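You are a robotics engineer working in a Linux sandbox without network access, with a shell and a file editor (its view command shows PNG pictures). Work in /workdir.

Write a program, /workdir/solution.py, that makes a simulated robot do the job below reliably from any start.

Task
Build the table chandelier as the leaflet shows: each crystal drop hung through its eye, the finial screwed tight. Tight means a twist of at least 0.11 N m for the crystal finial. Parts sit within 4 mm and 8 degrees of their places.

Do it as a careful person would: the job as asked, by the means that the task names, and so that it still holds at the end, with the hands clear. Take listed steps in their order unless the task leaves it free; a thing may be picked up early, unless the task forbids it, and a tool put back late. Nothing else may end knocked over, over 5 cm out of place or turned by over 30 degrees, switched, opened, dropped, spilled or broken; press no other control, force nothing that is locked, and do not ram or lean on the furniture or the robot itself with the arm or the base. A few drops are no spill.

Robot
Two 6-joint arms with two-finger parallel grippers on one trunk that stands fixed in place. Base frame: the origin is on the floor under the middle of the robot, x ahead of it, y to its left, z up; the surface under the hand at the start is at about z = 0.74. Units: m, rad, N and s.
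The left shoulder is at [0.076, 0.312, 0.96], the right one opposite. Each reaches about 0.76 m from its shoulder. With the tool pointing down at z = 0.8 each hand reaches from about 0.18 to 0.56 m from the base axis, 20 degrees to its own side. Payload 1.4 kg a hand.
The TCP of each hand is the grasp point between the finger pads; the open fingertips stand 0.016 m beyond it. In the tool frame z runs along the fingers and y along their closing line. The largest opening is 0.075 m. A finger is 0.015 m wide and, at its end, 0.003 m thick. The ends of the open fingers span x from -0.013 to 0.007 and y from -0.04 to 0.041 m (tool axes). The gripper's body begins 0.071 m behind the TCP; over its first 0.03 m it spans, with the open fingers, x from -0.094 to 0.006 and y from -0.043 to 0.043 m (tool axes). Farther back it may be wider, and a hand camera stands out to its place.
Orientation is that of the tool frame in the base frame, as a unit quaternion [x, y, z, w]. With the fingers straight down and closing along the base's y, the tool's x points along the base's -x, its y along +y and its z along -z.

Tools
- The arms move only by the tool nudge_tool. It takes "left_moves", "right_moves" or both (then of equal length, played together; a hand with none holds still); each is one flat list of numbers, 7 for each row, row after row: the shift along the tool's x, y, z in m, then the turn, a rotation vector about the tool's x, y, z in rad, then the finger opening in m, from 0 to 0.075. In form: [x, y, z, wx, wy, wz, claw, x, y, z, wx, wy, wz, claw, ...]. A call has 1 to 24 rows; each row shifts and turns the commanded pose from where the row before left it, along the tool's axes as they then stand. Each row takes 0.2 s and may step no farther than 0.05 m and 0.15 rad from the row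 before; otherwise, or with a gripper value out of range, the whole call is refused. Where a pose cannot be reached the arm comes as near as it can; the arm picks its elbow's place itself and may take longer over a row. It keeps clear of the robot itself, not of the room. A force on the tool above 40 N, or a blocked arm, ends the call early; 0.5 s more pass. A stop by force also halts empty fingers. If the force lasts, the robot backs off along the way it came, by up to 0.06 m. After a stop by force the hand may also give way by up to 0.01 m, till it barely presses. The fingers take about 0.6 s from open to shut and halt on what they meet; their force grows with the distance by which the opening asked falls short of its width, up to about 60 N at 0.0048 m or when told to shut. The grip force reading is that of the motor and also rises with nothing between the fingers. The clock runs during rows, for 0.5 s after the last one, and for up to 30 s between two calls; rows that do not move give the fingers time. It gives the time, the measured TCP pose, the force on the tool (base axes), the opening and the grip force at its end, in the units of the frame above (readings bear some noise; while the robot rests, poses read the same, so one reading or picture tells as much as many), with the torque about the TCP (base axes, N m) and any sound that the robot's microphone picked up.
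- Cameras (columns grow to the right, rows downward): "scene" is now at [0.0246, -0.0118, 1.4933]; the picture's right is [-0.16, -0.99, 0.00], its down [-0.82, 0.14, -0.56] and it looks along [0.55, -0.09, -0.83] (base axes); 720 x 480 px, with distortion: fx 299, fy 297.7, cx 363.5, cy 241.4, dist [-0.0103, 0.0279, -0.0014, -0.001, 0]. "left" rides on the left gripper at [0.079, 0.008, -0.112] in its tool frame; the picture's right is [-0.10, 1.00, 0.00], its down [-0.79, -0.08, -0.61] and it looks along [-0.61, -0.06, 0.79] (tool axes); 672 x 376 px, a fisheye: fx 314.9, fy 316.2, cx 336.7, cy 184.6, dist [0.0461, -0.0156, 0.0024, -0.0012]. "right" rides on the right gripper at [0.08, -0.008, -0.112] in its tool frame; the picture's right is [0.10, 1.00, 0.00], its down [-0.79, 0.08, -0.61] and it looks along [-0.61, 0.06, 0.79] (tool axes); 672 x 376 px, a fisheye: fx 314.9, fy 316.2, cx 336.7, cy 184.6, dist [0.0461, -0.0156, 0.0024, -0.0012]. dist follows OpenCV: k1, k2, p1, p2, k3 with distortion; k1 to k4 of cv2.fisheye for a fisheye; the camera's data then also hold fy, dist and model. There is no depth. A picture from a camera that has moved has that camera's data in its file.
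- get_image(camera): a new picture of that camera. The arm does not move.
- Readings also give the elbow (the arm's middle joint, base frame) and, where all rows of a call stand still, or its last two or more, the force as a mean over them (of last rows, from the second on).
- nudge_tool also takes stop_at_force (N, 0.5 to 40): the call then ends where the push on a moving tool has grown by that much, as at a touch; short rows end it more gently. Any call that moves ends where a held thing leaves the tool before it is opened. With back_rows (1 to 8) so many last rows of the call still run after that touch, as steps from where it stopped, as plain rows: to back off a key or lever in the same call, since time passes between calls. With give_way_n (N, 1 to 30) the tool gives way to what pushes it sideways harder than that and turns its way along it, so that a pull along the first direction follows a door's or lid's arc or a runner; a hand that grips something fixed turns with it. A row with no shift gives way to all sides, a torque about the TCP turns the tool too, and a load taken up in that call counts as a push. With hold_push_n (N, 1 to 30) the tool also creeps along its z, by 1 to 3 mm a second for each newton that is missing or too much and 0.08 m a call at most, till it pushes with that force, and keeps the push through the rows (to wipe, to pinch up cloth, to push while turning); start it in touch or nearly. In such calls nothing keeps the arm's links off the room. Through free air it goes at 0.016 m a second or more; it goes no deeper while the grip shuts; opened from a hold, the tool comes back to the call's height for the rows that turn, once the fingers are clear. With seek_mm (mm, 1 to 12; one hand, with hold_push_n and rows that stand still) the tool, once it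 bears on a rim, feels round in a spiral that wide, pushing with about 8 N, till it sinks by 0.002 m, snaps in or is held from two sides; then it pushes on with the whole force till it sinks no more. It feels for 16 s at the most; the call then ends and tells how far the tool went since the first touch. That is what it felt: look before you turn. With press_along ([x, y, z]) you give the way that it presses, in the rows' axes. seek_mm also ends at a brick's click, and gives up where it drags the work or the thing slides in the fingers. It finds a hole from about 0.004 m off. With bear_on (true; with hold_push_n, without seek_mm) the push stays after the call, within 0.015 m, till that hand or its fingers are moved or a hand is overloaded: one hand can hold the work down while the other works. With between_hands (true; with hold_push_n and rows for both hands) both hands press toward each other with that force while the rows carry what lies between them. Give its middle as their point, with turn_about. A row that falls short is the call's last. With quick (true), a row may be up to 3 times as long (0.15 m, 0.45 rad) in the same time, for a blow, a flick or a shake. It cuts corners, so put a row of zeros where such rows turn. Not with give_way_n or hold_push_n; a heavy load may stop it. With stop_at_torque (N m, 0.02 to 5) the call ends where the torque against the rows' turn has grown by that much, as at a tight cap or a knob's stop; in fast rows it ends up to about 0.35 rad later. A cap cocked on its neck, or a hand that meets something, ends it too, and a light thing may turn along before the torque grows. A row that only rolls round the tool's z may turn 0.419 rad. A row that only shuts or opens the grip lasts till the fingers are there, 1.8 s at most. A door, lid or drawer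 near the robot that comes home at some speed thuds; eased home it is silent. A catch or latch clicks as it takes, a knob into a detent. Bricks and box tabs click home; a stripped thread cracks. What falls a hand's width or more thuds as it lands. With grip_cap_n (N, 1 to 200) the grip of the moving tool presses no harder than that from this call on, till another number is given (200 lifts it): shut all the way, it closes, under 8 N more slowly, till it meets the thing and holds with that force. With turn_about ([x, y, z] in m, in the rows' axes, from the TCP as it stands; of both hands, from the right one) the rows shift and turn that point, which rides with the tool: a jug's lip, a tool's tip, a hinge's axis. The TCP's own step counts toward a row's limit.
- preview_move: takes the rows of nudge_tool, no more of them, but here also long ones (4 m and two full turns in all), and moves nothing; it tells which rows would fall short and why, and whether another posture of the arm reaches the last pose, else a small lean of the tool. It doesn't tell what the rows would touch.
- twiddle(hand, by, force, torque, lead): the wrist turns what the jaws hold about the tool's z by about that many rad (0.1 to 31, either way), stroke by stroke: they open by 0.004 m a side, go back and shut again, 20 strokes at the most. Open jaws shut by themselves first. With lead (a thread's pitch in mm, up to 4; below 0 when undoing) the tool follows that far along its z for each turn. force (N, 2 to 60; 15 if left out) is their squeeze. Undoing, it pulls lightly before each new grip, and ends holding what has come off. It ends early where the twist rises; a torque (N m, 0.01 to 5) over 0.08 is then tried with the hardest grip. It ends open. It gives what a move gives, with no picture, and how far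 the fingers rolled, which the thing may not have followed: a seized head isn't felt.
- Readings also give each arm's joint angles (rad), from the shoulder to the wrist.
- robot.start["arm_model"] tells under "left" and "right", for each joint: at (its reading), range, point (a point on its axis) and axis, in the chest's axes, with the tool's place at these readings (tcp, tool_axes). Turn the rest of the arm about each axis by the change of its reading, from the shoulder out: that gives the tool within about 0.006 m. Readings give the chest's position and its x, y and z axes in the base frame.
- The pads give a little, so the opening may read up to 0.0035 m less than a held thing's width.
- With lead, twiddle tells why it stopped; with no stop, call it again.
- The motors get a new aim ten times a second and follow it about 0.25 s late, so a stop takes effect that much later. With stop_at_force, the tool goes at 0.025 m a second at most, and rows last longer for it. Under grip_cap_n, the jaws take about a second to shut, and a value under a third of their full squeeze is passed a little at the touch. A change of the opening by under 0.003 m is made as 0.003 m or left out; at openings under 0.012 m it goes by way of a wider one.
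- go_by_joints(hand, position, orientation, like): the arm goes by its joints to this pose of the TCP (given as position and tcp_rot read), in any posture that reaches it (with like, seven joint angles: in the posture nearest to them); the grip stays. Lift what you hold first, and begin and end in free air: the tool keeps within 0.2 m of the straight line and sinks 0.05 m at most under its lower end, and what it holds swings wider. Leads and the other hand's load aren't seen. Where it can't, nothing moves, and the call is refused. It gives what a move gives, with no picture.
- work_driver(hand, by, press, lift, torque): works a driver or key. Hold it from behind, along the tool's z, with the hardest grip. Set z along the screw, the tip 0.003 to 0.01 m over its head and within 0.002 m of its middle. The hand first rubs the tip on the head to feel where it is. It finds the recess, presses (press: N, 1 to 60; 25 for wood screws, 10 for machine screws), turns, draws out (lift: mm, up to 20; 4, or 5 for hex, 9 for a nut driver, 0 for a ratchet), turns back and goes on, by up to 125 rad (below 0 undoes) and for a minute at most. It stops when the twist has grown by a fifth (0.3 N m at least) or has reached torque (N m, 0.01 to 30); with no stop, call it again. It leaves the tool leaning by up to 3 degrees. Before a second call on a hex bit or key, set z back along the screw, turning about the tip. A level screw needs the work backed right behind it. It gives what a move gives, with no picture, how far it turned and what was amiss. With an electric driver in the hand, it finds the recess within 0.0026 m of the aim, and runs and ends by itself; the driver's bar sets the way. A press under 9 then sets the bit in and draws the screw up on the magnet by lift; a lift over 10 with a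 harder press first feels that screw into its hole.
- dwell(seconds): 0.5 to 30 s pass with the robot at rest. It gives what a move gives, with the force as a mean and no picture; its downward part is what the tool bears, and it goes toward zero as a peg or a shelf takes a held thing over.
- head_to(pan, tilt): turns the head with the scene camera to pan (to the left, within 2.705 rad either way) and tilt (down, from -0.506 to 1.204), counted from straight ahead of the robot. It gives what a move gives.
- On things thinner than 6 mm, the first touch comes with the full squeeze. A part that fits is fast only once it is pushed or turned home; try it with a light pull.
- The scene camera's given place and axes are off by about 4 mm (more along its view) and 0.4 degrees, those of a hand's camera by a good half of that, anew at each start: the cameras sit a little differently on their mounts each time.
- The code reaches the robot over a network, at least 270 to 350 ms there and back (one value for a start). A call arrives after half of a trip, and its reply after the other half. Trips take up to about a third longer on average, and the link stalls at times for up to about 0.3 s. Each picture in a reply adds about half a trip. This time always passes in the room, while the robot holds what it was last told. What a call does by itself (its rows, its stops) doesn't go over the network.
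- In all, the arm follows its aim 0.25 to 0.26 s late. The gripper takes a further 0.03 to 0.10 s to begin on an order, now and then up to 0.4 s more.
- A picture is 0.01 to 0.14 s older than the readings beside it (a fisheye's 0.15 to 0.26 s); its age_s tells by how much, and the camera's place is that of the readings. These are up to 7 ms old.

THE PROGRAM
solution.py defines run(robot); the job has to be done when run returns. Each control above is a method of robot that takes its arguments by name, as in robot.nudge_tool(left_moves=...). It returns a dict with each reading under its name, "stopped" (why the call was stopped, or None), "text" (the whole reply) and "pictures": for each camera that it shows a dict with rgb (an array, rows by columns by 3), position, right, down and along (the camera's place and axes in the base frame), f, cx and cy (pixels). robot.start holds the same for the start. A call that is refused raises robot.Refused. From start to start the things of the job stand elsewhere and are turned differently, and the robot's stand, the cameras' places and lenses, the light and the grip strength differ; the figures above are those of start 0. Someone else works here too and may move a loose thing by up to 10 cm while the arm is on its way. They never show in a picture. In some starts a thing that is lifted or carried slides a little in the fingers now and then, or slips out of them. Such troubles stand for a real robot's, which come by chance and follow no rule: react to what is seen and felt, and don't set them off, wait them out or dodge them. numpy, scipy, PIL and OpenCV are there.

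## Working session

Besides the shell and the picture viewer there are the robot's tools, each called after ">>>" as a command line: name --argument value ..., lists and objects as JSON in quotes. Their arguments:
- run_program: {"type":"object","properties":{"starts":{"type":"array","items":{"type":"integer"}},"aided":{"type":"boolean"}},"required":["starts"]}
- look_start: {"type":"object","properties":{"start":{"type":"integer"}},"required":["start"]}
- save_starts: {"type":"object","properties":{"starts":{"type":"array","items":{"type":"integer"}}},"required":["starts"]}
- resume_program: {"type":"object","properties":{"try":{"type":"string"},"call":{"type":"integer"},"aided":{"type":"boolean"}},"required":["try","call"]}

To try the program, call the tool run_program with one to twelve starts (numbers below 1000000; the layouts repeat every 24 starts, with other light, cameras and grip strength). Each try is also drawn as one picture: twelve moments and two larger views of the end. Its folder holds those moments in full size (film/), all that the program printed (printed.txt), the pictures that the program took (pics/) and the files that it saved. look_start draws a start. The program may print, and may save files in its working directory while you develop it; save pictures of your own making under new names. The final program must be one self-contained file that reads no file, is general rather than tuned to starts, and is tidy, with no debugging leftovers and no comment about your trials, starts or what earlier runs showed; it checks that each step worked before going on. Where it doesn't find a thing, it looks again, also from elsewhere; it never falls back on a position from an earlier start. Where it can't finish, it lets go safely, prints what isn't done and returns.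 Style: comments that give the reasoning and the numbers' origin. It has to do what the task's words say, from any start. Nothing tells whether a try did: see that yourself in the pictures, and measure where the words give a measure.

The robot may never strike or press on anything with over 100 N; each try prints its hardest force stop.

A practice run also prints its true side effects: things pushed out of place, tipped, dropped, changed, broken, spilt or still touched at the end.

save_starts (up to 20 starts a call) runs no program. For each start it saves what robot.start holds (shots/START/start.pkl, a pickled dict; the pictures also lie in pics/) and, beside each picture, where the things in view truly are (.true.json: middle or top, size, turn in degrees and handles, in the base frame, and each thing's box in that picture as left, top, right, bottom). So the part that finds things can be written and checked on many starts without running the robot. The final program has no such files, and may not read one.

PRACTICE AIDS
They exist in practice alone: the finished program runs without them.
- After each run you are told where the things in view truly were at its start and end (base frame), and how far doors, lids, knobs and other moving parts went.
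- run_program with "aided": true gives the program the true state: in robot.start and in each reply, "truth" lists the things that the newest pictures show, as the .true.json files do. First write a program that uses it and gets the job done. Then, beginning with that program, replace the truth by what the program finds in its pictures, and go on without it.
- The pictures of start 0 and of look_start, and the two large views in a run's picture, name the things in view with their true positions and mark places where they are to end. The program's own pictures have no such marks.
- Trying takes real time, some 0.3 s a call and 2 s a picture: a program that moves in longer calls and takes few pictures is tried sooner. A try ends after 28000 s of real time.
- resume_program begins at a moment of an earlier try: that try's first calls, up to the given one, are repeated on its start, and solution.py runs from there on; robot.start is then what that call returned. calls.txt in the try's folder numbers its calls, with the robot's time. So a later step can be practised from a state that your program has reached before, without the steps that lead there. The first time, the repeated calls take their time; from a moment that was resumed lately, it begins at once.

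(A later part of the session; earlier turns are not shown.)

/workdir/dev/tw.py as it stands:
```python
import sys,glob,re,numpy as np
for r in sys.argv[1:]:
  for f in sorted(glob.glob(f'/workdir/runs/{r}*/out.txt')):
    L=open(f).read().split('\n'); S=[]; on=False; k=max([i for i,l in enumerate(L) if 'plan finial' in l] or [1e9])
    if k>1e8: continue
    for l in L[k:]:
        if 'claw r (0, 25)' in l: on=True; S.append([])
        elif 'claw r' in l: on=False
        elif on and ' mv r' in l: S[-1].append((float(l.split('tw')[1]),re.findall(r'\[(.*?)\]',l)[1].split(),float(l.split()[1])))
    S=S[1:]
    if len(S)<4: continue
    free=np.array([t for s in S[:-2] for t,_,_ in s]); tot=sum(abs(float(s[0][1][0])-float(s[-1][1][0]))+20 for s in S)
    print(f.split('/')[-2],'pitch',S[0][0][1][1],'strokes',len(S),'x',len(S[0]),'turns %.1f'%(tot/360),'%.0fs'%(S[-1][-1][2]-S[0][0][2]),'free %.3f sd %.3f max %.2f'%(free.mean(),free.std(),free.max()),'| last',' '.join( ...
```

>>> run_program --starts '[84,85,86,87,88,89,90,91,92,93,94,95]'

```text
start 84: the program ran to its end; ended at 1910 s after 763 calls; force stops 0; side effects: none; picture: runs/035_start84/film.png
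truly, at the start (base frame, m): chandelier foot middle [0.505, -0.088, 0.835], turned -12.0 degrees; large star middle [0.572, -0.338, 0.759], turned -39.0 degrees; crystal spacer middle [0.492, -0.437, 0.775], turned -84.0 degrees; small star middle [0.441, -0.334, 0.759], turned -39.0 degrees; clear crystal drop middle [0.566, 0.248, 0.804], turned -59.0 degrees; clear crystal drop middle [0.589, 0.21, 0.804], turned -59.0 degrees; clear crystal drop middle [0.611, 0.173, 0.804], turned -59.0 degrees; clear crystal drop middle [0.634, 0.135, 0.804], turned -59.0 degrees; pink crystal drop middle [0.502, 0.21, 0.796], turned -59.0 degrees; pink crystal drop middle [0.524, 0.172, 0.796], turned -59.0 degrees; pink crystal drop middle [0.547, 0.134, 0.796], turned -59.0 degrees; pink crystal drop middle [0.569, 0.096, 0.796], turned -59.0 degrees; purple crystal drop middle [0.437, 0.171, 0.788], turned -59.0 degrees; purple crystal drop middle [0.46, 0.133, 0.788], turned -59.0 degrees; purple crystal drop middle [0.483, 0.096, 0.788], turned -59.0 degrees; purple crystal drop middle [0.505, 0.058, 0.788], turned -59.0 degrees
truly, at the end (base frame, m): chandelier foot middle [0.363, -0.034, 0.835], turned -46.0 degrees; large star middle [0.363, -0.034, 0.844], turned -43.0 degrees; crystal spacer middle [0.363, -0.035, 0.878], turned -46.0 degrees; small star middle [0.363, -0.035, 0.912], turned -46.0 degrees; clear crystal drop middle [0.418, -0.087, 0.816], turned -115.0 degrees; clear crystal drop middle [0.311, -0.09, 0.816], turned -64.0 degrees; clear crystal drop middle [0.414, 0.02, 0.816], turned -124.0 degrees; clear crystal drop middle [0.308, 0.017, 0.816], turned -113.0 degrees; pink crystal drop middle [0.417, -0.033, 0.824], turned -170.0 degrees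; pink crystal drop middle [0.309, -0.037, 0.824], turned -77.0 degrees; pink crystal drop middle [0.365, -0.089, 0.824], turned -116.0 degrees; pink crystal drop middle [0.361, 0.019, 0.824], turned -102.0 degrees; purple crystal drop middle [0.336, -0.062, 0.9], turned -147.0 degrees; purple crystal drop middle [0.389, -0.009, 0.9], turned -127.0 degrees; purple crystal drop middle [0.389, -0.063, 0.9], turned -69.0 degrees; purple crystal drop middle [0.336, -0.008, 0.9], turned -95.0 degrees
Trouble with the large star: the right arm was stopped: stopped in row 12 (right hand): the held thing left th
The chandelier is built.
END ok calls 763 pics 169 t 1909.5 cpu 126

start 85: the program ran to its end; ended at 1835 s after 755 calls; force stops 0; side effects: none; picture: runs/035_start85/film.png
truly, at the start (base frame, m): chandelier foot middle [0.514, -0.11, 0.835], turned -180.0 degrees; large star middle [0.542, -0.331, 0.759], turned -23.0 degrees; crystal spacer middle [0.493, -0.448, 0.775], turned -68.0 degrees; small star middle [0.415, -0.363, 0.759], turned -23.0 degrees; clear crystal drop middle [0.526, 0.168, 0.804], turned -88.0 degrees; clear crystal drop middle [0.527, 0.124, 0.804], turned -88.0 degrees; clear crystal drop middle [0.529, 0.08, 0.804], turned -88.0 degrees; clear crystal drop middle [0.531, 0.036, 0.804], turned -88.0 degrees; pink crystal drop middle [0.451, 0.165, 0.796], turned -88.0 degrees; pink crystal drop middle [0.452, 0.121, 0.796], turned -88.0 degrees; pink crystal drop middle [0.454, 0.077, 0.796], turned -88.0 degrees; pink crystal drop middle [0.456, 0.033, 0.796], turned -88.0 degrees; purple crystal drop middle [0.376, 0.162, 0.788], turned -88.0 degrees; purple crystal drop middle [0.377, 0.118,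 0.788], turned -88.0 degrees; purple crystal drop middle [0.379, 0.074, 0.788], turned -88.0 degrees; purple crystal drop middle [0.381, 0.03, 0.788], turned -88.0 degrees
truly, at the end (base frame, m): chandelier foot middle [0.365, -0.118, 0.835], turned 134.0 degrees; large star middle [0.365, -0.119, 0.844], turned 44.0 degrees; crystal spacer middle [0.365, -0.119, 0.878], turned -30.0 degrees; small star middle [0.365, -0.118, 0.912], turned 45.0 degrees; clear crystal drop middle [0.418, -0.174, 0.816], turned -178.0 degrees; clear crystal drop middle [0.31, -0.172, 0.816], turned -149.0 degrees; clear crystal drop middle [0.419, -0.067, 0.816], turned -129.0 degrees; clear crystal drop middle [0.312, -0.064, 0.816], turned -129.0 degrees; pink crystal drop middle [0.363, -0.173, 0.824], turned -99.0 degrees; pink crystal drop middle [0.419, -0.12, 0.824], turned -177.0 degrees; pink crystal drop middle [0.311, -0.118, 0.824], turned -98.0 degrees; pink crystal drop middle [0.366, -0.066, 0.824], turned -125.0 degrees; purple crystal drop middle [0.338, -0.146, 0.9], turned -168.0 degrees; purple crystal drop middle [0.392, -0.146, 0.9], turned -125.0 degrees; purple crystal drop middle [0.391, -0.092, 0.9], turned -144.0 degrees; purple crystal drop middle [0.338, -0.092, 0.9], turned -118.0 degrees
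The chandelier is built.
END ok calls 755 pics 167 t 1834.4 cpu 127

start 86: the program ran to its end; ended at 1895 s after 758 calls; force stops 0; side effects: none; picture: runs/035_start86/film.png
truly, at the start (base frame, m): chandelier foot middle [0.576, 0.001, 0.835], turned 100.0 degrees; large star middle [0.55, -0.208, 0.759], turned -45.0 degrees; crystal spacer middle [0.46, -0.298, 0.775], turned -90.0 degrees; small star middle [0.42, -0.19, 0.759], turned -45.0 degrees; clear crystal drop middle [0.615, 0.308, 0.804], turned -120.0 degrees; clear crystal drop middle [0.593, 0.27, 0.804], turned -120.0 degrees; clear crystal drop middle [0.571, 0.232, 0.804], turned -120.0 degrees; clear crystal drop middle [0.549, 0.194, 0.804], turned -120.0 degrees; pink crystal drop middle [0.549, 0.345, 0.796], turned -120.0 degrees; pink crystal drop middle [0.528, 0.307, 0.796], turned -120.0 degrees; pink crystal drop middle [0.506, 0.269, 0.796], turned -120.0 degrees; pink crystal drop middle [0.484, 0.231, 0.796], turned -120.0 degrees; purple crystal drop middle [0.484, 0.382, 0.788], turned -120.0 degrees; purple crystal drop middle [0.462, 0.344, 0.788], turned -120.0 degrees; purple crystal drop middle [0.441, 0.306, 0.788], turned -120.0 degrees; purple crystal drop middle [0.419, 0.268, 0.788], turned -120.0 degrees
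truly, at the end (base frame, m): chandelier foot middle [0.366, -0.035, 0.835], turned 57.0 degrees; large star middle [0.366, -0.035, 0.844], turned -32.0 degrees; crystal spacer middle [0.366, -0.035, 0.878], turned -51.0 degrees; small star middle [0.366, -0.035, 0.912], turned -34.0 degrees; clear crystal drop middle [0.326, -0.099, 0.816], turned -122.0 degrees; clear crystal drop middle [0.405, 0.029, 0.816], turned -169.0 degrees; clear crystal drop middle [0.43, -0.075, 0.816], turned -151.0 degrees; clear crystal drop middle [0.302, 0.005, 0.816], turned -162.0 degrees; pink crystal drop middle [0.418, -0.022, 0.824], turned 128.0 degrees; pink crystal drop middle [0.378, -0.088, 0.824], turned 177.0 degrees; pink crystal drop middle [0.313, -0.047, 0.824], turned -115.0 degrees; pink crystal drop middle [0.353, 0.017, 0.824], turned -178.0 degrees; purple crystal drop middle [0.345, -0.066, 0.9], turned 135.0 degrees; purple crystal drop middle [0.387, -0.003, 0.9], turned 150.0 degrees; purple crystal drop middle [0.398, -0.056, 0.9], turned -174.0 degrees; purple crystal drop middle [0.335, -0.014, 0.9], turned -158.0 degrees
The chandelier is built.
END ok calls 758 pics 156 t 1895.2 cpu 107

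start 87: the program ran to its end; ended at 1876 s after 750 calls; force stops 0; side effects: none; picture: runs/035_start87/film.png
truly, at the start (base frame, m): chandelier foot middle [0.523, -0.04, 0.835], turned 95.0 degrees; large star middle [0.497, -0.298, 0.759], turned -47.0 degrees; crystal spacer middle [0.404, -0.385, 0.775], turned -92.0 degrees; small star middle [0.368, -0.275, 0.759], turned -47.0 degrees; clear crystal drop middle [0.51, 0.25, 0.804], turned -106.0 degrees; clear crystal drop middle [0.498, 0.208, 0.804], turned -106.0 degrees; clear crystal drop middle [0.486, 0.165, 0.804], turned -106.0 degrees; clear crystal drop middle [0.474, 0.123, 0.804], turned -106.0 degrees; pink crystal drop middle [0.437, 0.27, 0.796], turned -106.0 degrees; pink crystal drop middle [0.426, 0.228, 0.796], turned -106.0 degrees; pink crystal drop middle [0.414, 0.186, 0.796], turned -106.0 degrees; pink crystal drop middle [0.402, 0.143, 0.796], turned -106.0 degrees; purple crystal drop middle [0.365, 0.291, 0.788], turned -106.0 degrees; purple crystal drop middle [0.353, 0.248, 0.788], turned -106.0 degrees; purple crystal drop middle [0.341, 0.206, 0.788], turned -106.0 degrees; purple crystal drop middle [0.33, 0.163, 0.788], turned -106.0 degrees
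truly, at the end (base frame, m): chandelier foot middle [0.322, -0.035, 0.835], turned 55.0 degrees; large star middle [0.322, -0.035, 0.844], turned 57.0 degrees; crystal spacer middle [0.322, -0.035, 0.878], turned -33.0 degrees; small star middle [0.322, -0.035, 0.912], turned -35.0 degrees; clear crystal drop middle [0.281, -0.098, 0.816], turned 166.0 degrees; clear crystal drop middle [0.363, 0.029, 0.816], turned -141.0 degrees; clear crystal drop middle [0.259, 0.006, 0.816], turned -152.0 degrees; clear crystal drop middle [0.386, -0.076, 0.816], turned -133.0 degrees; pink crystal drop middle [0.375, -0.024, 0.824], turned -144.0 degrees; pink crystal drop middle [0.334, -0.088, 0.824], turned -176.0 degrees; pink crystal drop middle [0.27, -0.046, 0.824], turned -153.0 degrees; pink crystal drop middle [0.311, 0.017, 0.824], turned -149.0 degrees; purple crystal drop middle [0.344, -0.003, 0.9], turned 168.0 degrees; purple crystal drop middle [0.301, -0.066, 0.9], turned 174.0 degrees; purple crystal drop middle [0.292, -0.013, 0.9], turned -145.0 degrees; purple crystal drop middle [0.354, -0.056, 0.9], turned -133.0 degrees
The chandelier is built.
END ok calls 750 pics 161 t 1876.3 cpu 110

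start 88: the program ran to its end; ended at 1897 s after 753 calls; force stops 0; side effects: none; picture: runs/035_start88/film.png
truly, at the start (base frame, m): chandelier foot middle [0.553, -0.088, 0.835], turned 69.0 degrees; large star middle [0.554, -0.321, 0.759], turned -53.0 degrees; crystal spacer middle [0.453, -0.397, 0.775], turned -98.0 degrees; small star middle [0.428, -0.285, 0.759], turned -53.0 degrees; clear crystal drop middle [0.577, 0.237, 0.804], turned -92.0 degrees; clear crystal drop middle [0.575, 0.193, 0.804], turned -92.0 degrees; clear crystal drop middle [0.573, 0.149, 0.804], turned -92.0 degrees; clear crystal drop middle [0.571, 0.105, 0.804], turned -92.0 degrees; pink crystal drop middle [0.502, 0.24, 0.796], turned -92.0 degrees; pink crystal drop middle [0.5, 0.196, 0.796], turned -92.0 degrees; pink crystal drop middle [0.498, 0.152, 0.796], turned -92.0 degrees; pink crystal drop middle [0.496, 0.109, 0.796], turned -92.0 degrees; purple crystal drop middle [0.427, 0.244, 0.788], turned -92.0 degrees; purple crystal drop middle [0.425, 0.2, 0.788], turned -92.0 degrees; purple crystal drop middle [0.423, 0.156, 0.788], turned -92.0 degrees; purple crystal drop middle [0.421, 0.112, 0.788], turned -92.0 degrees
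truly, at the end (base frame, m): chandelier foot middle [0.365, -0.04, 0.835], turned 58.0 degrees; large star middle [0.366, -0.04, 0.844], turned -31.0 degrees; crystal spacer middle [0.366, -0.04, 0.878], turned -20.0 degrees; small star middle [0.366, -0.04, 0.912], turned -30.0 degrees; clear crystal drop middle [0.327, -0.105, 0.816], turned 179.0 degrees; clear crystal drop middle [0.406, 0.025, 0.816], turned -140.0 degrees; clear crystal drop middle [0.431, -0.079, 0.816], turned -131.0 degrees; clear crystal drop middle [0.301, 0.0, 0.816], turned -123.0 degrees; pink crystal drop middle [0.417, -0.027, 0.824], turned -69.0 degrees; pink crystal drop middle [0.314, -0.052, 0.824], turned -99.0 degrees; pink crystal drop middle [0.379, -0.092, 0.824], turned -141.0 degrees; pink crystal drop middle [0.354, 0.012, 0.824], turned -142.0 degrees; purple crystal drop middle [0.348, -0.073, 0.9], turned -169.0 degrees; purple crystal drop middle [0.399, -0.058, 0.9], turned -128.0 degrees; purple crystal drop middle [0.385, -0.006, 0.9], turned -150.0 degrees; purple crystal drop middle [0.334, -0.021, 0.9], turned -122.0 degrees
Trouble with the spacer: the spacer does not go down
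The chandelier is built.
END ok calls 753 pics 158 t 1897.1 cpu 109

start 89: the program ran to its end; ended at 1988 s after 803 calls; force stops 0; side effects: none; picture: runs/035_start89/film.png
truly, at the start (base frame, m): chandelier foot middle [0.528, 0.093, 0.835], turned 1.0 degrees; large star middle [0.603, -0.166, 0.759], turned -57.0 degrees; crystal spacer middle [0.496, -0.235, 0.775], turned -102.0 degrees; small star middle [0.48, -0.121, 0.759], turned -57.0 degrees; clear crystal drop middle [0.601, 0.392, 0.804], turned -98.0 degrees; clear crystal drop middle [0.595, 0.349, 0.804], turned -98.0 degrees; clear crystal drop middle [0.589, 0.305, 0.804], turned -98.0 degrees; clear crystal drop middle [0.584, 0.262, 0.804], turned -98.0 degrees; pink crystal drop middle [0.527, 0.402, 0.796], turned -98.0 degrees; pink crystal drop middle [0.521, 0.359, 0.796], turned -98.0 degrees; pink crystal drop middle [0.515, 0.315, 0.796], turned -98.0 degrees; pink crystal drop middle [0.509, 0.271, 0.796], turned -98.0 degrees; purple crystal drop middle [0.452, 0.412, 0.788], turned -98.0 degrees; purple crystal drop middle [0.446, 0.369, 0.788], turned -98.0 degrees; purple crystal drop middle [0.441, 0.325, 0.788], turned -98.0 degrees; purple crystal drop middle [0.435, 0.281, 0.788], turned -98.0 degrees
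truly, at the end (base frame, m): chandelier foot middle [0.416, 0.019, 0.835], turned -31.0 degrees; large star middle [0.416, 0.019, 0.844], turned -30.0 degrees; crystal spacer middle [0.416, 0.019, 0.878], turned -79.0 degrees; small star middle [0.416, 0.019, 0.912], turned -31.0 degrees; clear crystal drop middle [0.379, -0.048, 0.816], turned 150.0 degrees; clear crystal drop middle [0.454, 0.085, 0.816], turned -160.0 degrees; clear crystal drop middle [0.483, -0.018, 0.816], turned -141.0 degrees; clear crystal drop middle [0.351, 0.056, 0.816], turned -140.0 degrees; pink crystal drop middle [0.469, 0.033, 0.824], turned 141.0 degrees; pink crystal drop middle [0.431, -0.034, 0.824], turned 179.0 degrees; pink crystal drop middle [0.365, 0.005, 0.824], turned -120.0 degrees; pink crystal drop middle [0.403, 0.07, 0.824], turned -160.0 degrees; purple crystal drop middle [0.398, -0.014, 0.9], turned 150.0 degrees; purple crystal drop middle [0.436, 0.052, 0.9], turned 172.0 degrees; purple crystal drop middle [0.45, -0.001, 0.9], turned -151.0 degrees; purple crystal drop middle [0.384, 0.037, 0.9], turned -154.0 degrees
Trouble with the small star: the right arm was stopped: stopped in row 15 (right hand): the held thing left th
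Trouble with the finial: a pose is out of the right arm's reach
The chandelier is built.
END ok calls 803 pics 166 t 1988.1 cpu 108

start 90: the program ran to its end; ended at 1867 s after 764 calls; force stops 0; side effects: none; picture: runs/035_start90/film.png
truly, at the start (base frame, m): chandelier foot middle [0.437, -0.06, 0.835], turned 109.0 degrees; large star middle [0.52, -0.282, 0.759], turned -34.0 degrees; crystal spacer middle [0.449, -0.388, 0.775], turned -79.0 degrees; small star middle [0.389, -0.29, 0.759], turned -34.0 degrees; clear crystal drop middle [0.509, 0.255, 0.804], turned -71.0 degrees; clear crystal drop middle [0.524, 0.214, 0.804], turned -71.0 degrees; clear crystal drop middle [0.538, 0.172, 0.804], turned -71.0 degrees; clear crystal drop middle [0.552, 0.13, 0.804], turned -71.0 degrees; pink crystal drop middle [0.438, 0.231, 0.796], turned -71.0 degrees; pink crystal drop middle [0.453, 0.19, 0.796], turned -71.0 degrees; pink crystal drop middle [0.467, 0.148, 0.796], turned -71.0 degrees; pink crystal drop middle [0.481, 0.106, 0.796], turned -71.0 degrees; purple crystal drop middle [0.367, 0.207, 0.788], turned -71.0 degrees; purple crystal drop middle [0.382, 0.165, 0.788], turned -71.0 degrees; purple crystal drop middle [0.396, 0.124, 0.788], turned -71.0 degrees; purple crystal drop middle [0.41, 0.082, 0.788], turned -71.0 degrees
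truly, at the end (base frame, m): chandelier foot middle [0.32, -0.049, 0.835], turned 140.0 degrees; large star middle [0.32, -0.049, 0.844], turned 53.0 degrees; crystal spacer middle [0.321, -0.049, 0.878], turned -27.0 degrees; small star middle [0.32, -0.049, 0.912], turned -38.0 degrees; clear crystal drop middle [0.275, -0.111, 0.816], turned -168.0 degrees; clear crystal drop middle [0.365, 0.012, 0.816], turned -114.0 degrees; clear crystal drop middle [0.26, -0.005, 0.816], turned -116.0 degrees; clear crystal drop middle [0.382, -0.095, 0.816], turned -104.0 degrees; pink crystal drop middle [0.374, -0.041, 0.824], turned -64.0 degrees; pink crystal drop middle [0.329, -0.103, 0.824], turned -126.0 degrees; pink crystal drop middle [0.312, 0.003, 0.824], turned -123.0 degrees; pink crystal drop middle [0.268, -0.058, 0.824], turned -116.0 degrees; purple crystal drop middle [0.298, -0.079, 0.9], turned -147.0 degrees; purple crystal drop middle [0.351, -0.072, 0.9], turned -106.0 degrees; purple crystal drop middle [0.344, -0.019, 0.9], turned -127.0 degrees; purple crystal drop middle [0.291, -0.026, 0.9], turned -99.0 degrees
Trouble with the large star: the right arm was stopped: stopped in row 6 (right hand): the held thing left the
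The chandelier is built.
END ok calls 764 pics 171 t 1866.8 cpu 128

start 91: the program ran to its end; ended at 1895 s after 762 calls; force stops 0; side effects: none; picture: runs/035_start91/film.png
truly, at the start (base frame, m): chandelier foot middle [0.534, -0.054, 0.835], turned -105.0 degrees; large star middle [0.593, -0.279, 0.759], turned -38.0 degrees; crystal spacer middle [0.514, -0.378, 0.775], turned -83.0 degrees; small star middle [0.462, -0.276, 0.759], turned -38.0 degrees; clear crystal drop middle [0.557, 0.269, 0.804], turned -83.0 degrees; clear crystal drop middle [0.562, 0.226, 0.804], turned -83.0 degrees; clear crystal drop middle [0.567, 0.182, 0.804], turned -83.0 degrees; clear crystal drop middle [0.572, 0.138, 0.804], turned -83.0 degrees; pink crystal drop middle [0.482, 0.261, 0.796], turned -83.0 degrees; pink crystal drop middle [0.487, 0.217, 0.796], turned -83.0 degrees; pink crystal drop middle [0.493, 0.173, 0.796], turned -83.0 degrees; pink crystal drop middle [0.498, 0.129, 0.796], turned -83.0 degrees; purple crystal drop middle [0.408, 0.252, 0.788], turned -83.0 degrees; purple crystal drop middle [0.413, 0.208, 0.788], turned -83.0 degrees; purple crystal drop middle [0.418, 0.164, 0.788], turned -83.0 degrees; purple crystal drop middle [0.423, 0.121, 0.788], turned -83.0 degrees
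truly, at the end (base frame, m): chandelier foot middle [0.416, -0.052, 0.835], turned -128.0 degrees; large star middle [0.416, -0.052, 0.844], turned -38.0 degrees; crystal spacer middle [0.417, -0.053, 0.878], turned -51.0 degrees; small star middle [0.416, -0.052, 0.912], turned -36.0 degrees; clear crystal drop middle [0.477, -0.099, 0.816], turned -148.0 degrees; clear crystal drop middle [0.37, -0.113, 0.816], turned -147.0 degrees; clear crystal drop middle [0.462, 0.008, 0.816], turned -141.0 degrees; clear crystal drop middle [0.357, -0.006, 0.816], turned -131.0 degrees; pink crystal drop middle [0.423, -0.106, 0.824], turned -88.0 degrees; pink crystal drop middle [0.471, -0.045, 0.824], turned -179.0 degrees; pink crystal drop middle [0.364, -0.059, 0.824], turned -101.0 degrees; pink crystal drop middle [0.41, 0.001, 0.824], turned -137.0 degrees; purple crystal drop middle [0.395, -0.083, 0.9], turned -138.0 degrees; purple crystal drop middle [0.448, -0.075, 0.9], turned -119.0 degrees; purple crystal drop middle [0.439, -0.021, 0.9], turned -143.0 degrees; purple crystal drop middle [0.387, -0.03, 0.9], turned -105.0 degrees
The chandelier is built.
END ok calls 762 pics 156 t 1895.0 cpu 109

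start 92: the program ran to its end; ended at 2050 s after 834 calls; force stops 0; side effects: none; picture: runs/035_start92/film.png
truly, at the start (base frame, m): chandelier foot middle [0.542, 0.068, 0.835], turned -26.0 degrees; large star middle [0.5, -0.158, 0.759], turned -45.0 degrees; crystal spacer middle [0.41, -0.248, 0.775], turned -90.0 degrees; small star middle [0.37, -0.14, 0.759], turned -45.0 degrees; clear crystal drop middle [0.544, 0.389, 0.804], turned -117.0 degrees; clear crystal drop middle [0.524, 0.35, 0.804], turned -117.0 degrees; clear crystal drop middle [0.504, 0.311, 0.804], turned -117.0 degrees; clear crystal drop middle [0.484, 0.271, 0.804], turned -117.0 degrees; pink crystal drop middle [0.477, 0.423, 0.796], turned -117.0 degrees; pink crystal drop middle [0.457, 0.384, 0.796], turned -117.0 degrees; pink crystal drop middle [0.438, 0.344, 0.796], turned -117.0 degrees; pink crystal drop middle [0.418, 0.305, 0.796], turned -117.0 degrees; purple crystal drop middle [0.41, 0.457, 0.788], turned -117.0 degrees; purple crystal drop middle [0.391, 0.418, 0.788], turned -117.0 degrees; purple crystal drop middle [0.371, 0.378, 0.788], turned -117.0 degrees; purple crystal drop middle [0.351, 0.339, 0.788], turned -117.0 degrees
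truly, at the end (base frame, m): chandelier foot middle [0.315, 0.003, 0.835], turned -54.0 degrees; large star middle [0.315, 0.003, 0.844], turned -52.0 degrees; crystal spacer middle [0.316, 0.004, 0.878], turned -73.0 degrees; small star middle [0.316, 0.003, 0.912], turned -54.0 degrees; clear crystal drop middle [0.256, -0.044, 0.816], turned 116.0 degrees; clear crystal drop middle [0.375, 0.05, 0.816], turned 169.0 degrees; clear crystal drop middle [0.269, 0.063, 0.816], turned 167.0 degrees; clear crystal drop middle [0.363, -0.056, 0.816], turned 178.0 degrees; pink crystal drop middle [0.262, 0.01, 0.824], turned 144.0 degrees; pink crystal drop middle [0.37, -0.003, 0.824], turned 177.0 degrees; pink crystal drop middle [0.322, 0.056, 0.824], turned 149.0 degrees; pink crystal drop middle [0.309, -0.051, 0.824], turned 147.0 degrees; purple crystal drop middle [0.347, 0.026, 0.9], turned 117.0 degrees; purple crystal drop middle [0.339, -0.027, 0.9], turned 143.0 degrees; purple crystal drop middle [0.286, -0.019, 0.9], turned 136.0 degrees; purple crystal drop middle [0.294, 0.034, 0.9], turned 165.0 degrees
The chandelier is built.
END ok calls 834 pics 162 t 2049.8 cpu 114

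start 93: the program ran to its end; ended at 1775 s after 717 calls; force stops 0; side effects: none; picture: runs/035_start93/film.png
truly, at the start (base frame, m): chandelier foot middle [0.59, -0.033, 0.835], turned 61.0 degrees; large star middle [0.55, -0.305, 0.759], turned -41.0 degrees; crystal spacer middle [0.467, -0.402, 0.775], turned -86.0 degrees; small star middle [0.419, -0.297, 0.759], turned -41.0 degrees; clear crystal drop middle [0.513, 0.241, 0.804], turned -100.0 degrees; clear crystal drop middle [0.506, 0.198, 0.804], turned -100.0 degrees; clear crystal drop middle [0.498, 0.154, 0.804], turned -100.0 degrees; clear crystal drop middle [0.491, 0.111, 0.804], turned -100.0 degrees; pink crystal drop middle [0.439, 0.254, 0.796], turned -100.0 degrees; pink crystal drop middle [0.432, 0.211, 0.796], turned -100.0 degrees; pink crystal drop middle [0.424, 0.167, 0.796], turned -100.0 degrees; pink crystal drop middle [0.417, 0.124, 0.796], turned -100.0 degrees; purple crystal drop middle [0.365, 0.267, 0.788], turned -100.0 degrees; purple crystal drop middle [0.358, 0.223, 0.788], turned -100.0 degrees; purple crystal drop middle [0.35, 0.18, 0.788], turned -100.0 degrees; purple crystal drop middle [0.343, 0.137, 0.788], turned -100.0 degrees
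truly, at the end (base frame, m): chandelier foot middle [0.37, -0.043, 0.835], turned 49.0 degrees; large star middle [0.37, -0.043, 0.844], turned -41.0 degrees; crystal spacer middle [0.371, -0.043, 0.878], turned -42.0 degrees; small star middle [0.371, -0.043, 0.912], turned -41.0 degrees; clear crystal drop middle [0.428, -0.093, 0.816], turned -152.0 degrees; clear crystal drop middle [0.321, -0.101, 0.816], turned 157.0 degrees; clear crystal drop middle [0.42, 0.014, 0.816], turned -149.0 degrees; clear crystal drop middle [0.313, 0.006, 0.816], turned -143.0 degrees; pink crystal drop middle [0.375, -0.097, 0.824], turned -102.0 degrees; pink crystal drop middle [0.425, -0.039, 0.824], turned -171.0 degrees; pink crystal drop middle [0.317, -0.047, 0.824], turned -111.0 degrees; pink crystal drop middle [0.367, 0.01, 0.824], turned -153.0 degrees; purple crystal drop middle [0.346, -0.072, 0.9], turned 165.0 degrees; purple crystal drop middle [0.396, -0.015, 0.9], turned -179.0 degrees; purple crystal drop middle [0.4, -0.068, 0.9], turned -141.0 degrees; purple crystal drop middle [0.342, -0.019, 0.9], turned -136.0 degrees
The chandelier is built.
END ok calls 717 pics 149 t 1774.5 cpu 104

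start 94: the program ran to its end; ended at 1897 s after 760 calls; force stops 0; side effects: none; picture: runs/035_start94/film.png
truly, at the start (base frame, m): chandelier foot middle [0.5, -0.046, 0.835], turned -53.0 degrees; large star middle [0.513, -0.297, 0.759], turned -49.0 degrees; crystal spacer middle [0.418, -0.381, 0.775], turned -94.0 degrees; small star middle [0.385, -0.271, 0.759], turned -49.0 degrees; clear crystal drop middle [0.478, 0.231, 0.804], turned -87.0 degrees; clear crystal drop middle [0.481, 0.187, 0.804], turned -87.0 degrees; clear crystal drop middle [0.483, 0.143, 0.804], turned -87.0 degrees; clear crystal drop middle [0.485, 0.099, 0.804], turned -87.0 degrees; pink crystal drop middle [0.404, 0.227, 0.796], turned -87.0 degrees; pink crystal drop middle [0.406, 0.183, 0.796], turned -87.0 degrees; pink crystal drop middle [0.408, 0.139, 0.796], turned -87.0 degrees; pink crystal drop middle [0.41, 0.095, 0.796], turned -87.0 degrees; purple crystal drop middle [0.329, 0.224, 0.788], turned -87.0 degrees; purple crystal drop middle [0.331, 0.18, 0.788], turned -87.0 degrees; purple crystal drop middle [0.333, 0.136, 0.788], turned -87.0 degrees; purple crystal drop middle [0.335, 0.092, 0.788], turned -87.0 degrees
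truly, at the end (base frame, m): chandelier foot middle [0.312, -0.059, 0.835], turned -40.0 degrees; large star middle [0.313, -0.059, 0.844], turned 50.0 degrees; crystal spacer middle [0.312, -0.059, 0.878], turned -40.0 degrees; small star middle [0.313, -0.059, 0.912], turned -39.0 degrees; clear crystal drop middle [0.372, -0.108, 0.816], turned -118.0 degrees; clear crystal drop middle [0.264, -0.118, 0.816], turned -172.0 degrees; clear crystal drop middle [0.36, -0.001, 0.816], turned -139.0 degrees; clear crystal drop middle [0.255, -0.011, 0.816], turned -118.0 degrees; pink crystal drop middle [0.366, -0.055, 0.824], turned -78.0 degrees; pink crystal drop middle [0.26, -0.064, 0.824], turned -71.0 degrees; pink crystal drop middle [0.318, -0.113, 0.824], turned -140.0 degrees; pink crystal drop middle [0.308, -0.006, 0.824], turned -138.0 degrees; purple crystal drop middle [0.289, -0.088, 0.9], turned -148.0 degrees; purple crystal drop middle [0.343, -0.083, 0.9], turned -118.0 degrees; purple crystal drop middle [0.336, -0.03, 0.9], turned -147.0 degrees; purple crystal drop middle [0.284, -0.035, 0.9], turned -108.0 degrees
The chandelier is built.
END ok calls 760 pics 160 t 1897.2 cpu 114

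start 95: the program ran to its end; ended at 1926 s after 746 calls; force stops 0; side effects: none; picture: runs/035_start95/film.png
truly, at the start (base frame, m): chandelier foot middle [0.535, -0.004, 0.835], turned -3.0 degrees; large star middle [0.555, -0.261, 0.759], turned -44.0 degrees; crystal spacer middle [0.466, -0.352, 0.775], turned -89.0 degrees; small star middle [0.425, -0.244, 0.759], turned -44.0 degrees; clear crystal drop middle [0.602, 0.319, 0.804], turned -72.0 degrees; clear crystal drop middle [0.616, 0.277, 0.804], turned -72.0 degrees; clear crystal drop middle [0.63, 0.235, 0.804], turned -72.0 degrees; clear crystal drop middle [0.644, 0.194, 0.804], turned -72.0 degrees; pink crystal drop middle [0.531, 0.296, 0.796], turned -72.0 degrees; pink crystal drop middle [0.545, 0.254, 0.796], turned -72.0 degrees; pink crystal drop middle [0.559, 0.212, 0.796], turned -72.0 degrees; pink crystal drop middle [0.572, 0.17, 0.796], turned -72.0 degrees; purple crystal drop middle [0.46, 0.272, 0.788], turned -72.0 degrees; purple crystal drop middle [0.474, 0.23, 0.788], turned -72.0 degrees; purple crystal drop middle [0.487, 0.188, 0.788], turned -72.0 degrees; purple crystal drop middle [0.501, 0.147, 0.788], turned -72.0 degrees
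truly, at the end (base frame, m): chandelier foot middle [0.363, -0.03, 0.835], turned -40.0 degrees; large star middle [0.363, -0.03, 0.844], turned -38.0 degrees; crystal spacer middle [0.364, -0.031, 0.878], turned -48.0 degrees; small star middle [0.363, -0.03, 0.912], turned -38.0 degrees; clear crystal drop middle [0.317, -0.09, 0.816], turned 170.0 degrees; clear crystal drop middle [0.424, -0.077, 0.816], turned -118.0 degrees; clear crystal drop middle [0.409, 0.029, 0.816], turned -148.0 degrees; clear crystal drop middle [0.303, 0.016, 0.816], turned -118.0 degrees; pink crystal drop middle [0.417, -0.024, 0.824], turned -78.0 degrees; pink crystal drop middle [0.37, -0.084, 0.824], turned -150.0 degrees; pink crystal drop middle [0.31, -0.038, 0.824], turned -90.0 degrees; pink crystal drop middle [0.357, 0.022, 0.824], turned -108.0 degrees; purple crystal drop middle [0.341, -0.06, 0.9], turned -170.0 degrees; purple crystal drop middle [0.394, -0.054, 0.9], turned -117.0 degrees; purple crystal drop middle [0.386, 0.0, 0.9], turned -136.0 degrees; purple crystal drop middle [0.333, -0.008, 0.9], turned -108.0 degrees
The chandelier is built.
END ok calls 746 pics 158 t 1925.9 cpu 115
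```

```bash
cd /workdir && ls && ls dev && cat dev/build.sh && wc -l src/*.py && ls -d runs/* tries/* 2>/dev/null | tail -20
```

```text
__pycache__
dev
pics
runs
shots
solution.py
src
src_c10a
start0
view
b1.py
b2.py
base.py
build.sh
c1.py
c2.py
c3.py
cal_008_start14_right.pkl
cal_008_start6_right.pkl
cal_008_start9_right.pkl
cams_008_start14.pkl
cams_008_start6.pkl
cams_008_start9.pkl
crop.py
d1.py
debug.py
dims.py
e1.py
e2.py
e3.py
e4.py
ed.py
exlib.py
f1.py
f2.py
f3.py
faults.py
finials.pkl
fit.py
g1.py
j1.py
j10.py
j11.py
j2.py
j3.py
j4.py
j5.py
j6.py
j7.py
j8.py
j9.py
k1.py
k10.py
k11.py
k12.py
k13.py
k14.py
k15.py
k2.py
k3.py
k4.py
k5.py
k6.py
k7.py
k8.py
k9.py
lg.sh
lib.py
meas.pkl
mont.py
p1.py
p2.py
r1.py
relink.txt
s1.py
s2.py
s3.py
s4.py
s5.py
s6.py
sh.py
st.py
sub.py
t1.py
t2.py
t3.py
t4.py
tile.py
tw.py
tw2.py
v.py
x0.py
x1.py
x2.py
x3.py
x4.py
x5.py
x6.py
x7.py
x8.py
x9.py
#!/bin/bash
# build.sh [experiment.py] : dev build with logging; no argument: the clean program
cd /workdir
if [ -z "$1" ]; then cat src/*.py > solution.py; else cat src/*.py dev/debug.py dev/faults.py dev/$1 > solution.py; fi
python -m pyflakes solution.py 2>/dev/null | head; python -m py_compile solution.py
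   185 src/10_geometry.py
   175 src/20_shapes.py
   300 src/30_vision.py
   209 src/40_belief.py
   327 src/50_hand.py
   246 src/60_workshop.py
   278 src/70_seeker.py
   271 src/75_handler.py
   322 src/80_job.py
  2313 total
runs/034_start76
runs/034_start77
runs/034_start78
runs/034_start79
runs/034_start80
runs/034_start81
runs/034_start82
runs/034_start83
runs/035_start84
runs/035_start85
runs/035_start86
runs/035_start87
runs/035_start88
runs/035_start89
runs/035_start90
runs/035_start91
runs/035_start92
runs/035_start93
runs/035_start94
runs/035_start95
```

```bash
cd /workdir && cat dev/lg.sh; grep -H -i "trouble" runs/035_*/printed.txt; ls runs/035_start89; python dev/tw.py 035
```

```text
#!/bin/bash
# lg.sh run from to : compact log
awk -v a=$2 -v b=$3 '($1+0>=a && $1+0<=b) || ($1+0==0 && last>=a && last<=b) {print} {if($1+0>0) last=$1+0}' /workdir/runs/$1/out.txt | grep -v "joints allow" | sed -E "s/ +/ /g; s/\[ /[/g; s/\. / /g; s/\.\]/]/g; s/ \]/]/g; s/-0 /0 /g" | if [ -z "$4" ]; then sed -E "s/ dq .* w / w /"; else cat; fi | cut -c1-${W:-200}
runs/035_start84/printed.txt:Trouble with the large star: the right arm was stopped: stopped in row 12 (right hand): the held thing left th
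runs/035_start88/printed.txt:Trouble with the spacer: the spacer does not go down
runs/035_start89/printed.txt:Trouble with the small star: the right arm was stopped: stopped in row 15 (right hand): the held thing left th
runs/035_start89/printed.txt:Trouble with the finial: a pose is out of the right arm's reach
runs/035_start90/printed.txt:Trouble with the large star: the right arm was stopped: stopped in row 6 (right hand): the held thing left the
calls.txt
ck_109.pkl
ck_141.pkl
ck_165.pkl
ck_192.pkl
ck_221.pkl
ck_247.pkl
ck_272.pkl
ck_296.pkl
ck_322.pkl
ck_351.pkl
ck_402.pkl
ck_433.pkl
ck_456.pkl
ck_479.pkl
ck_501.pkl
ck_799.pkl
dbg.pkl
film
film.png
out.txt
pics
printed.txt
solution.py
study_27.pkl
035_start84 pitch 10. strokes 14 x 8 turns 6.0 567s free 0.022 sd 0.040 max 0.11 | last 0.05 -0.00 0.02 0.09 0.19 0.13 0.35 0.32 0.36
035_start85 pitch 10. strokes 14 x 8 turns 6.0 536s free 0.034 sd 0.037 max 0.12 | last  0.00 0.01 0.05 0.07 0.19 0.16 0.34 0.32 0.30
035_start86 pitch 10. strokes 14 x 8 turns 6.0 588s free 0.008 sd 0.032 max 0.08 | last 05 -0.04 -0.03 -0.05 0.04 0.03 0.24 0.24 0.27
035_start87 pitch 10. strokes 14 x 8 turns 6.0 575s free 0.013 sd 0.037 max 0.12 | last 02 -0.00 -0.05 -0.01 0.02 0.02 0.19 0.29 0.26
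035_start88 pitch 10. strokes 14 x 8 turns 6.0 571s free 0.009 sd 0.027 max 0.08 | last 05 -0.05 -0.02 -0.01 0.01 0.03 0.22 0.25 0.23
035_start89 pitch 20. strokes 19 x 6 turns 6.1 641s free 0.019 sd 0.043 max 0.10 | last 0.00 0.05 0.04 0.11 0.16 0.26 0.19 0.24 0.35
035_start90 pitch 10. strokes 14 x 8 turns 6.0 539s free 0.030 sd 0.037 max 0.12 | last .02 -0.02 0.02 -0.01 0.03 0.08 0.32 0.32 0.27
035_start91 pitch 15. strokes 19 x 6 turns 6.1 666s free 0.011 sd 0.047 max 0.11 | last 0.09 0.05 -0.02 0.06 0.04 0.26 0.39 0.36 0.35
035_start92 pitch 10. strokes 19 x 6 turns 6.1 704s free 0.007 sd 0.031 max 0.08 | last .03 -0.00 -0.01 0.03 0.06 0.19 0.39 0.33 0.33
035_start93 pitch 10. strokes 14 x 8 turns 6.0 606s free 0.008 sd 0.037 max 0.11 | last 0.04 -0.03 0.00 0.04 0.09 0.15 0.35 0.29 0.42
035_start94 pitch 10. strokes 14 x 8 turns 6.0 571s free 0.012 sd 0.038 max 0.09 | last 02 -0.03 -0.04 -0.10 0.11 0.01 0.21 0.23 0.25
035_start95 pitch 10. strokes 14 x 8 turns 6.0 580s free 0.019 sd 0.031 max 0.09 | last 02 -0.07 -0.01 -0.01 0.04 0.12 0.31 0.36 0.39
```

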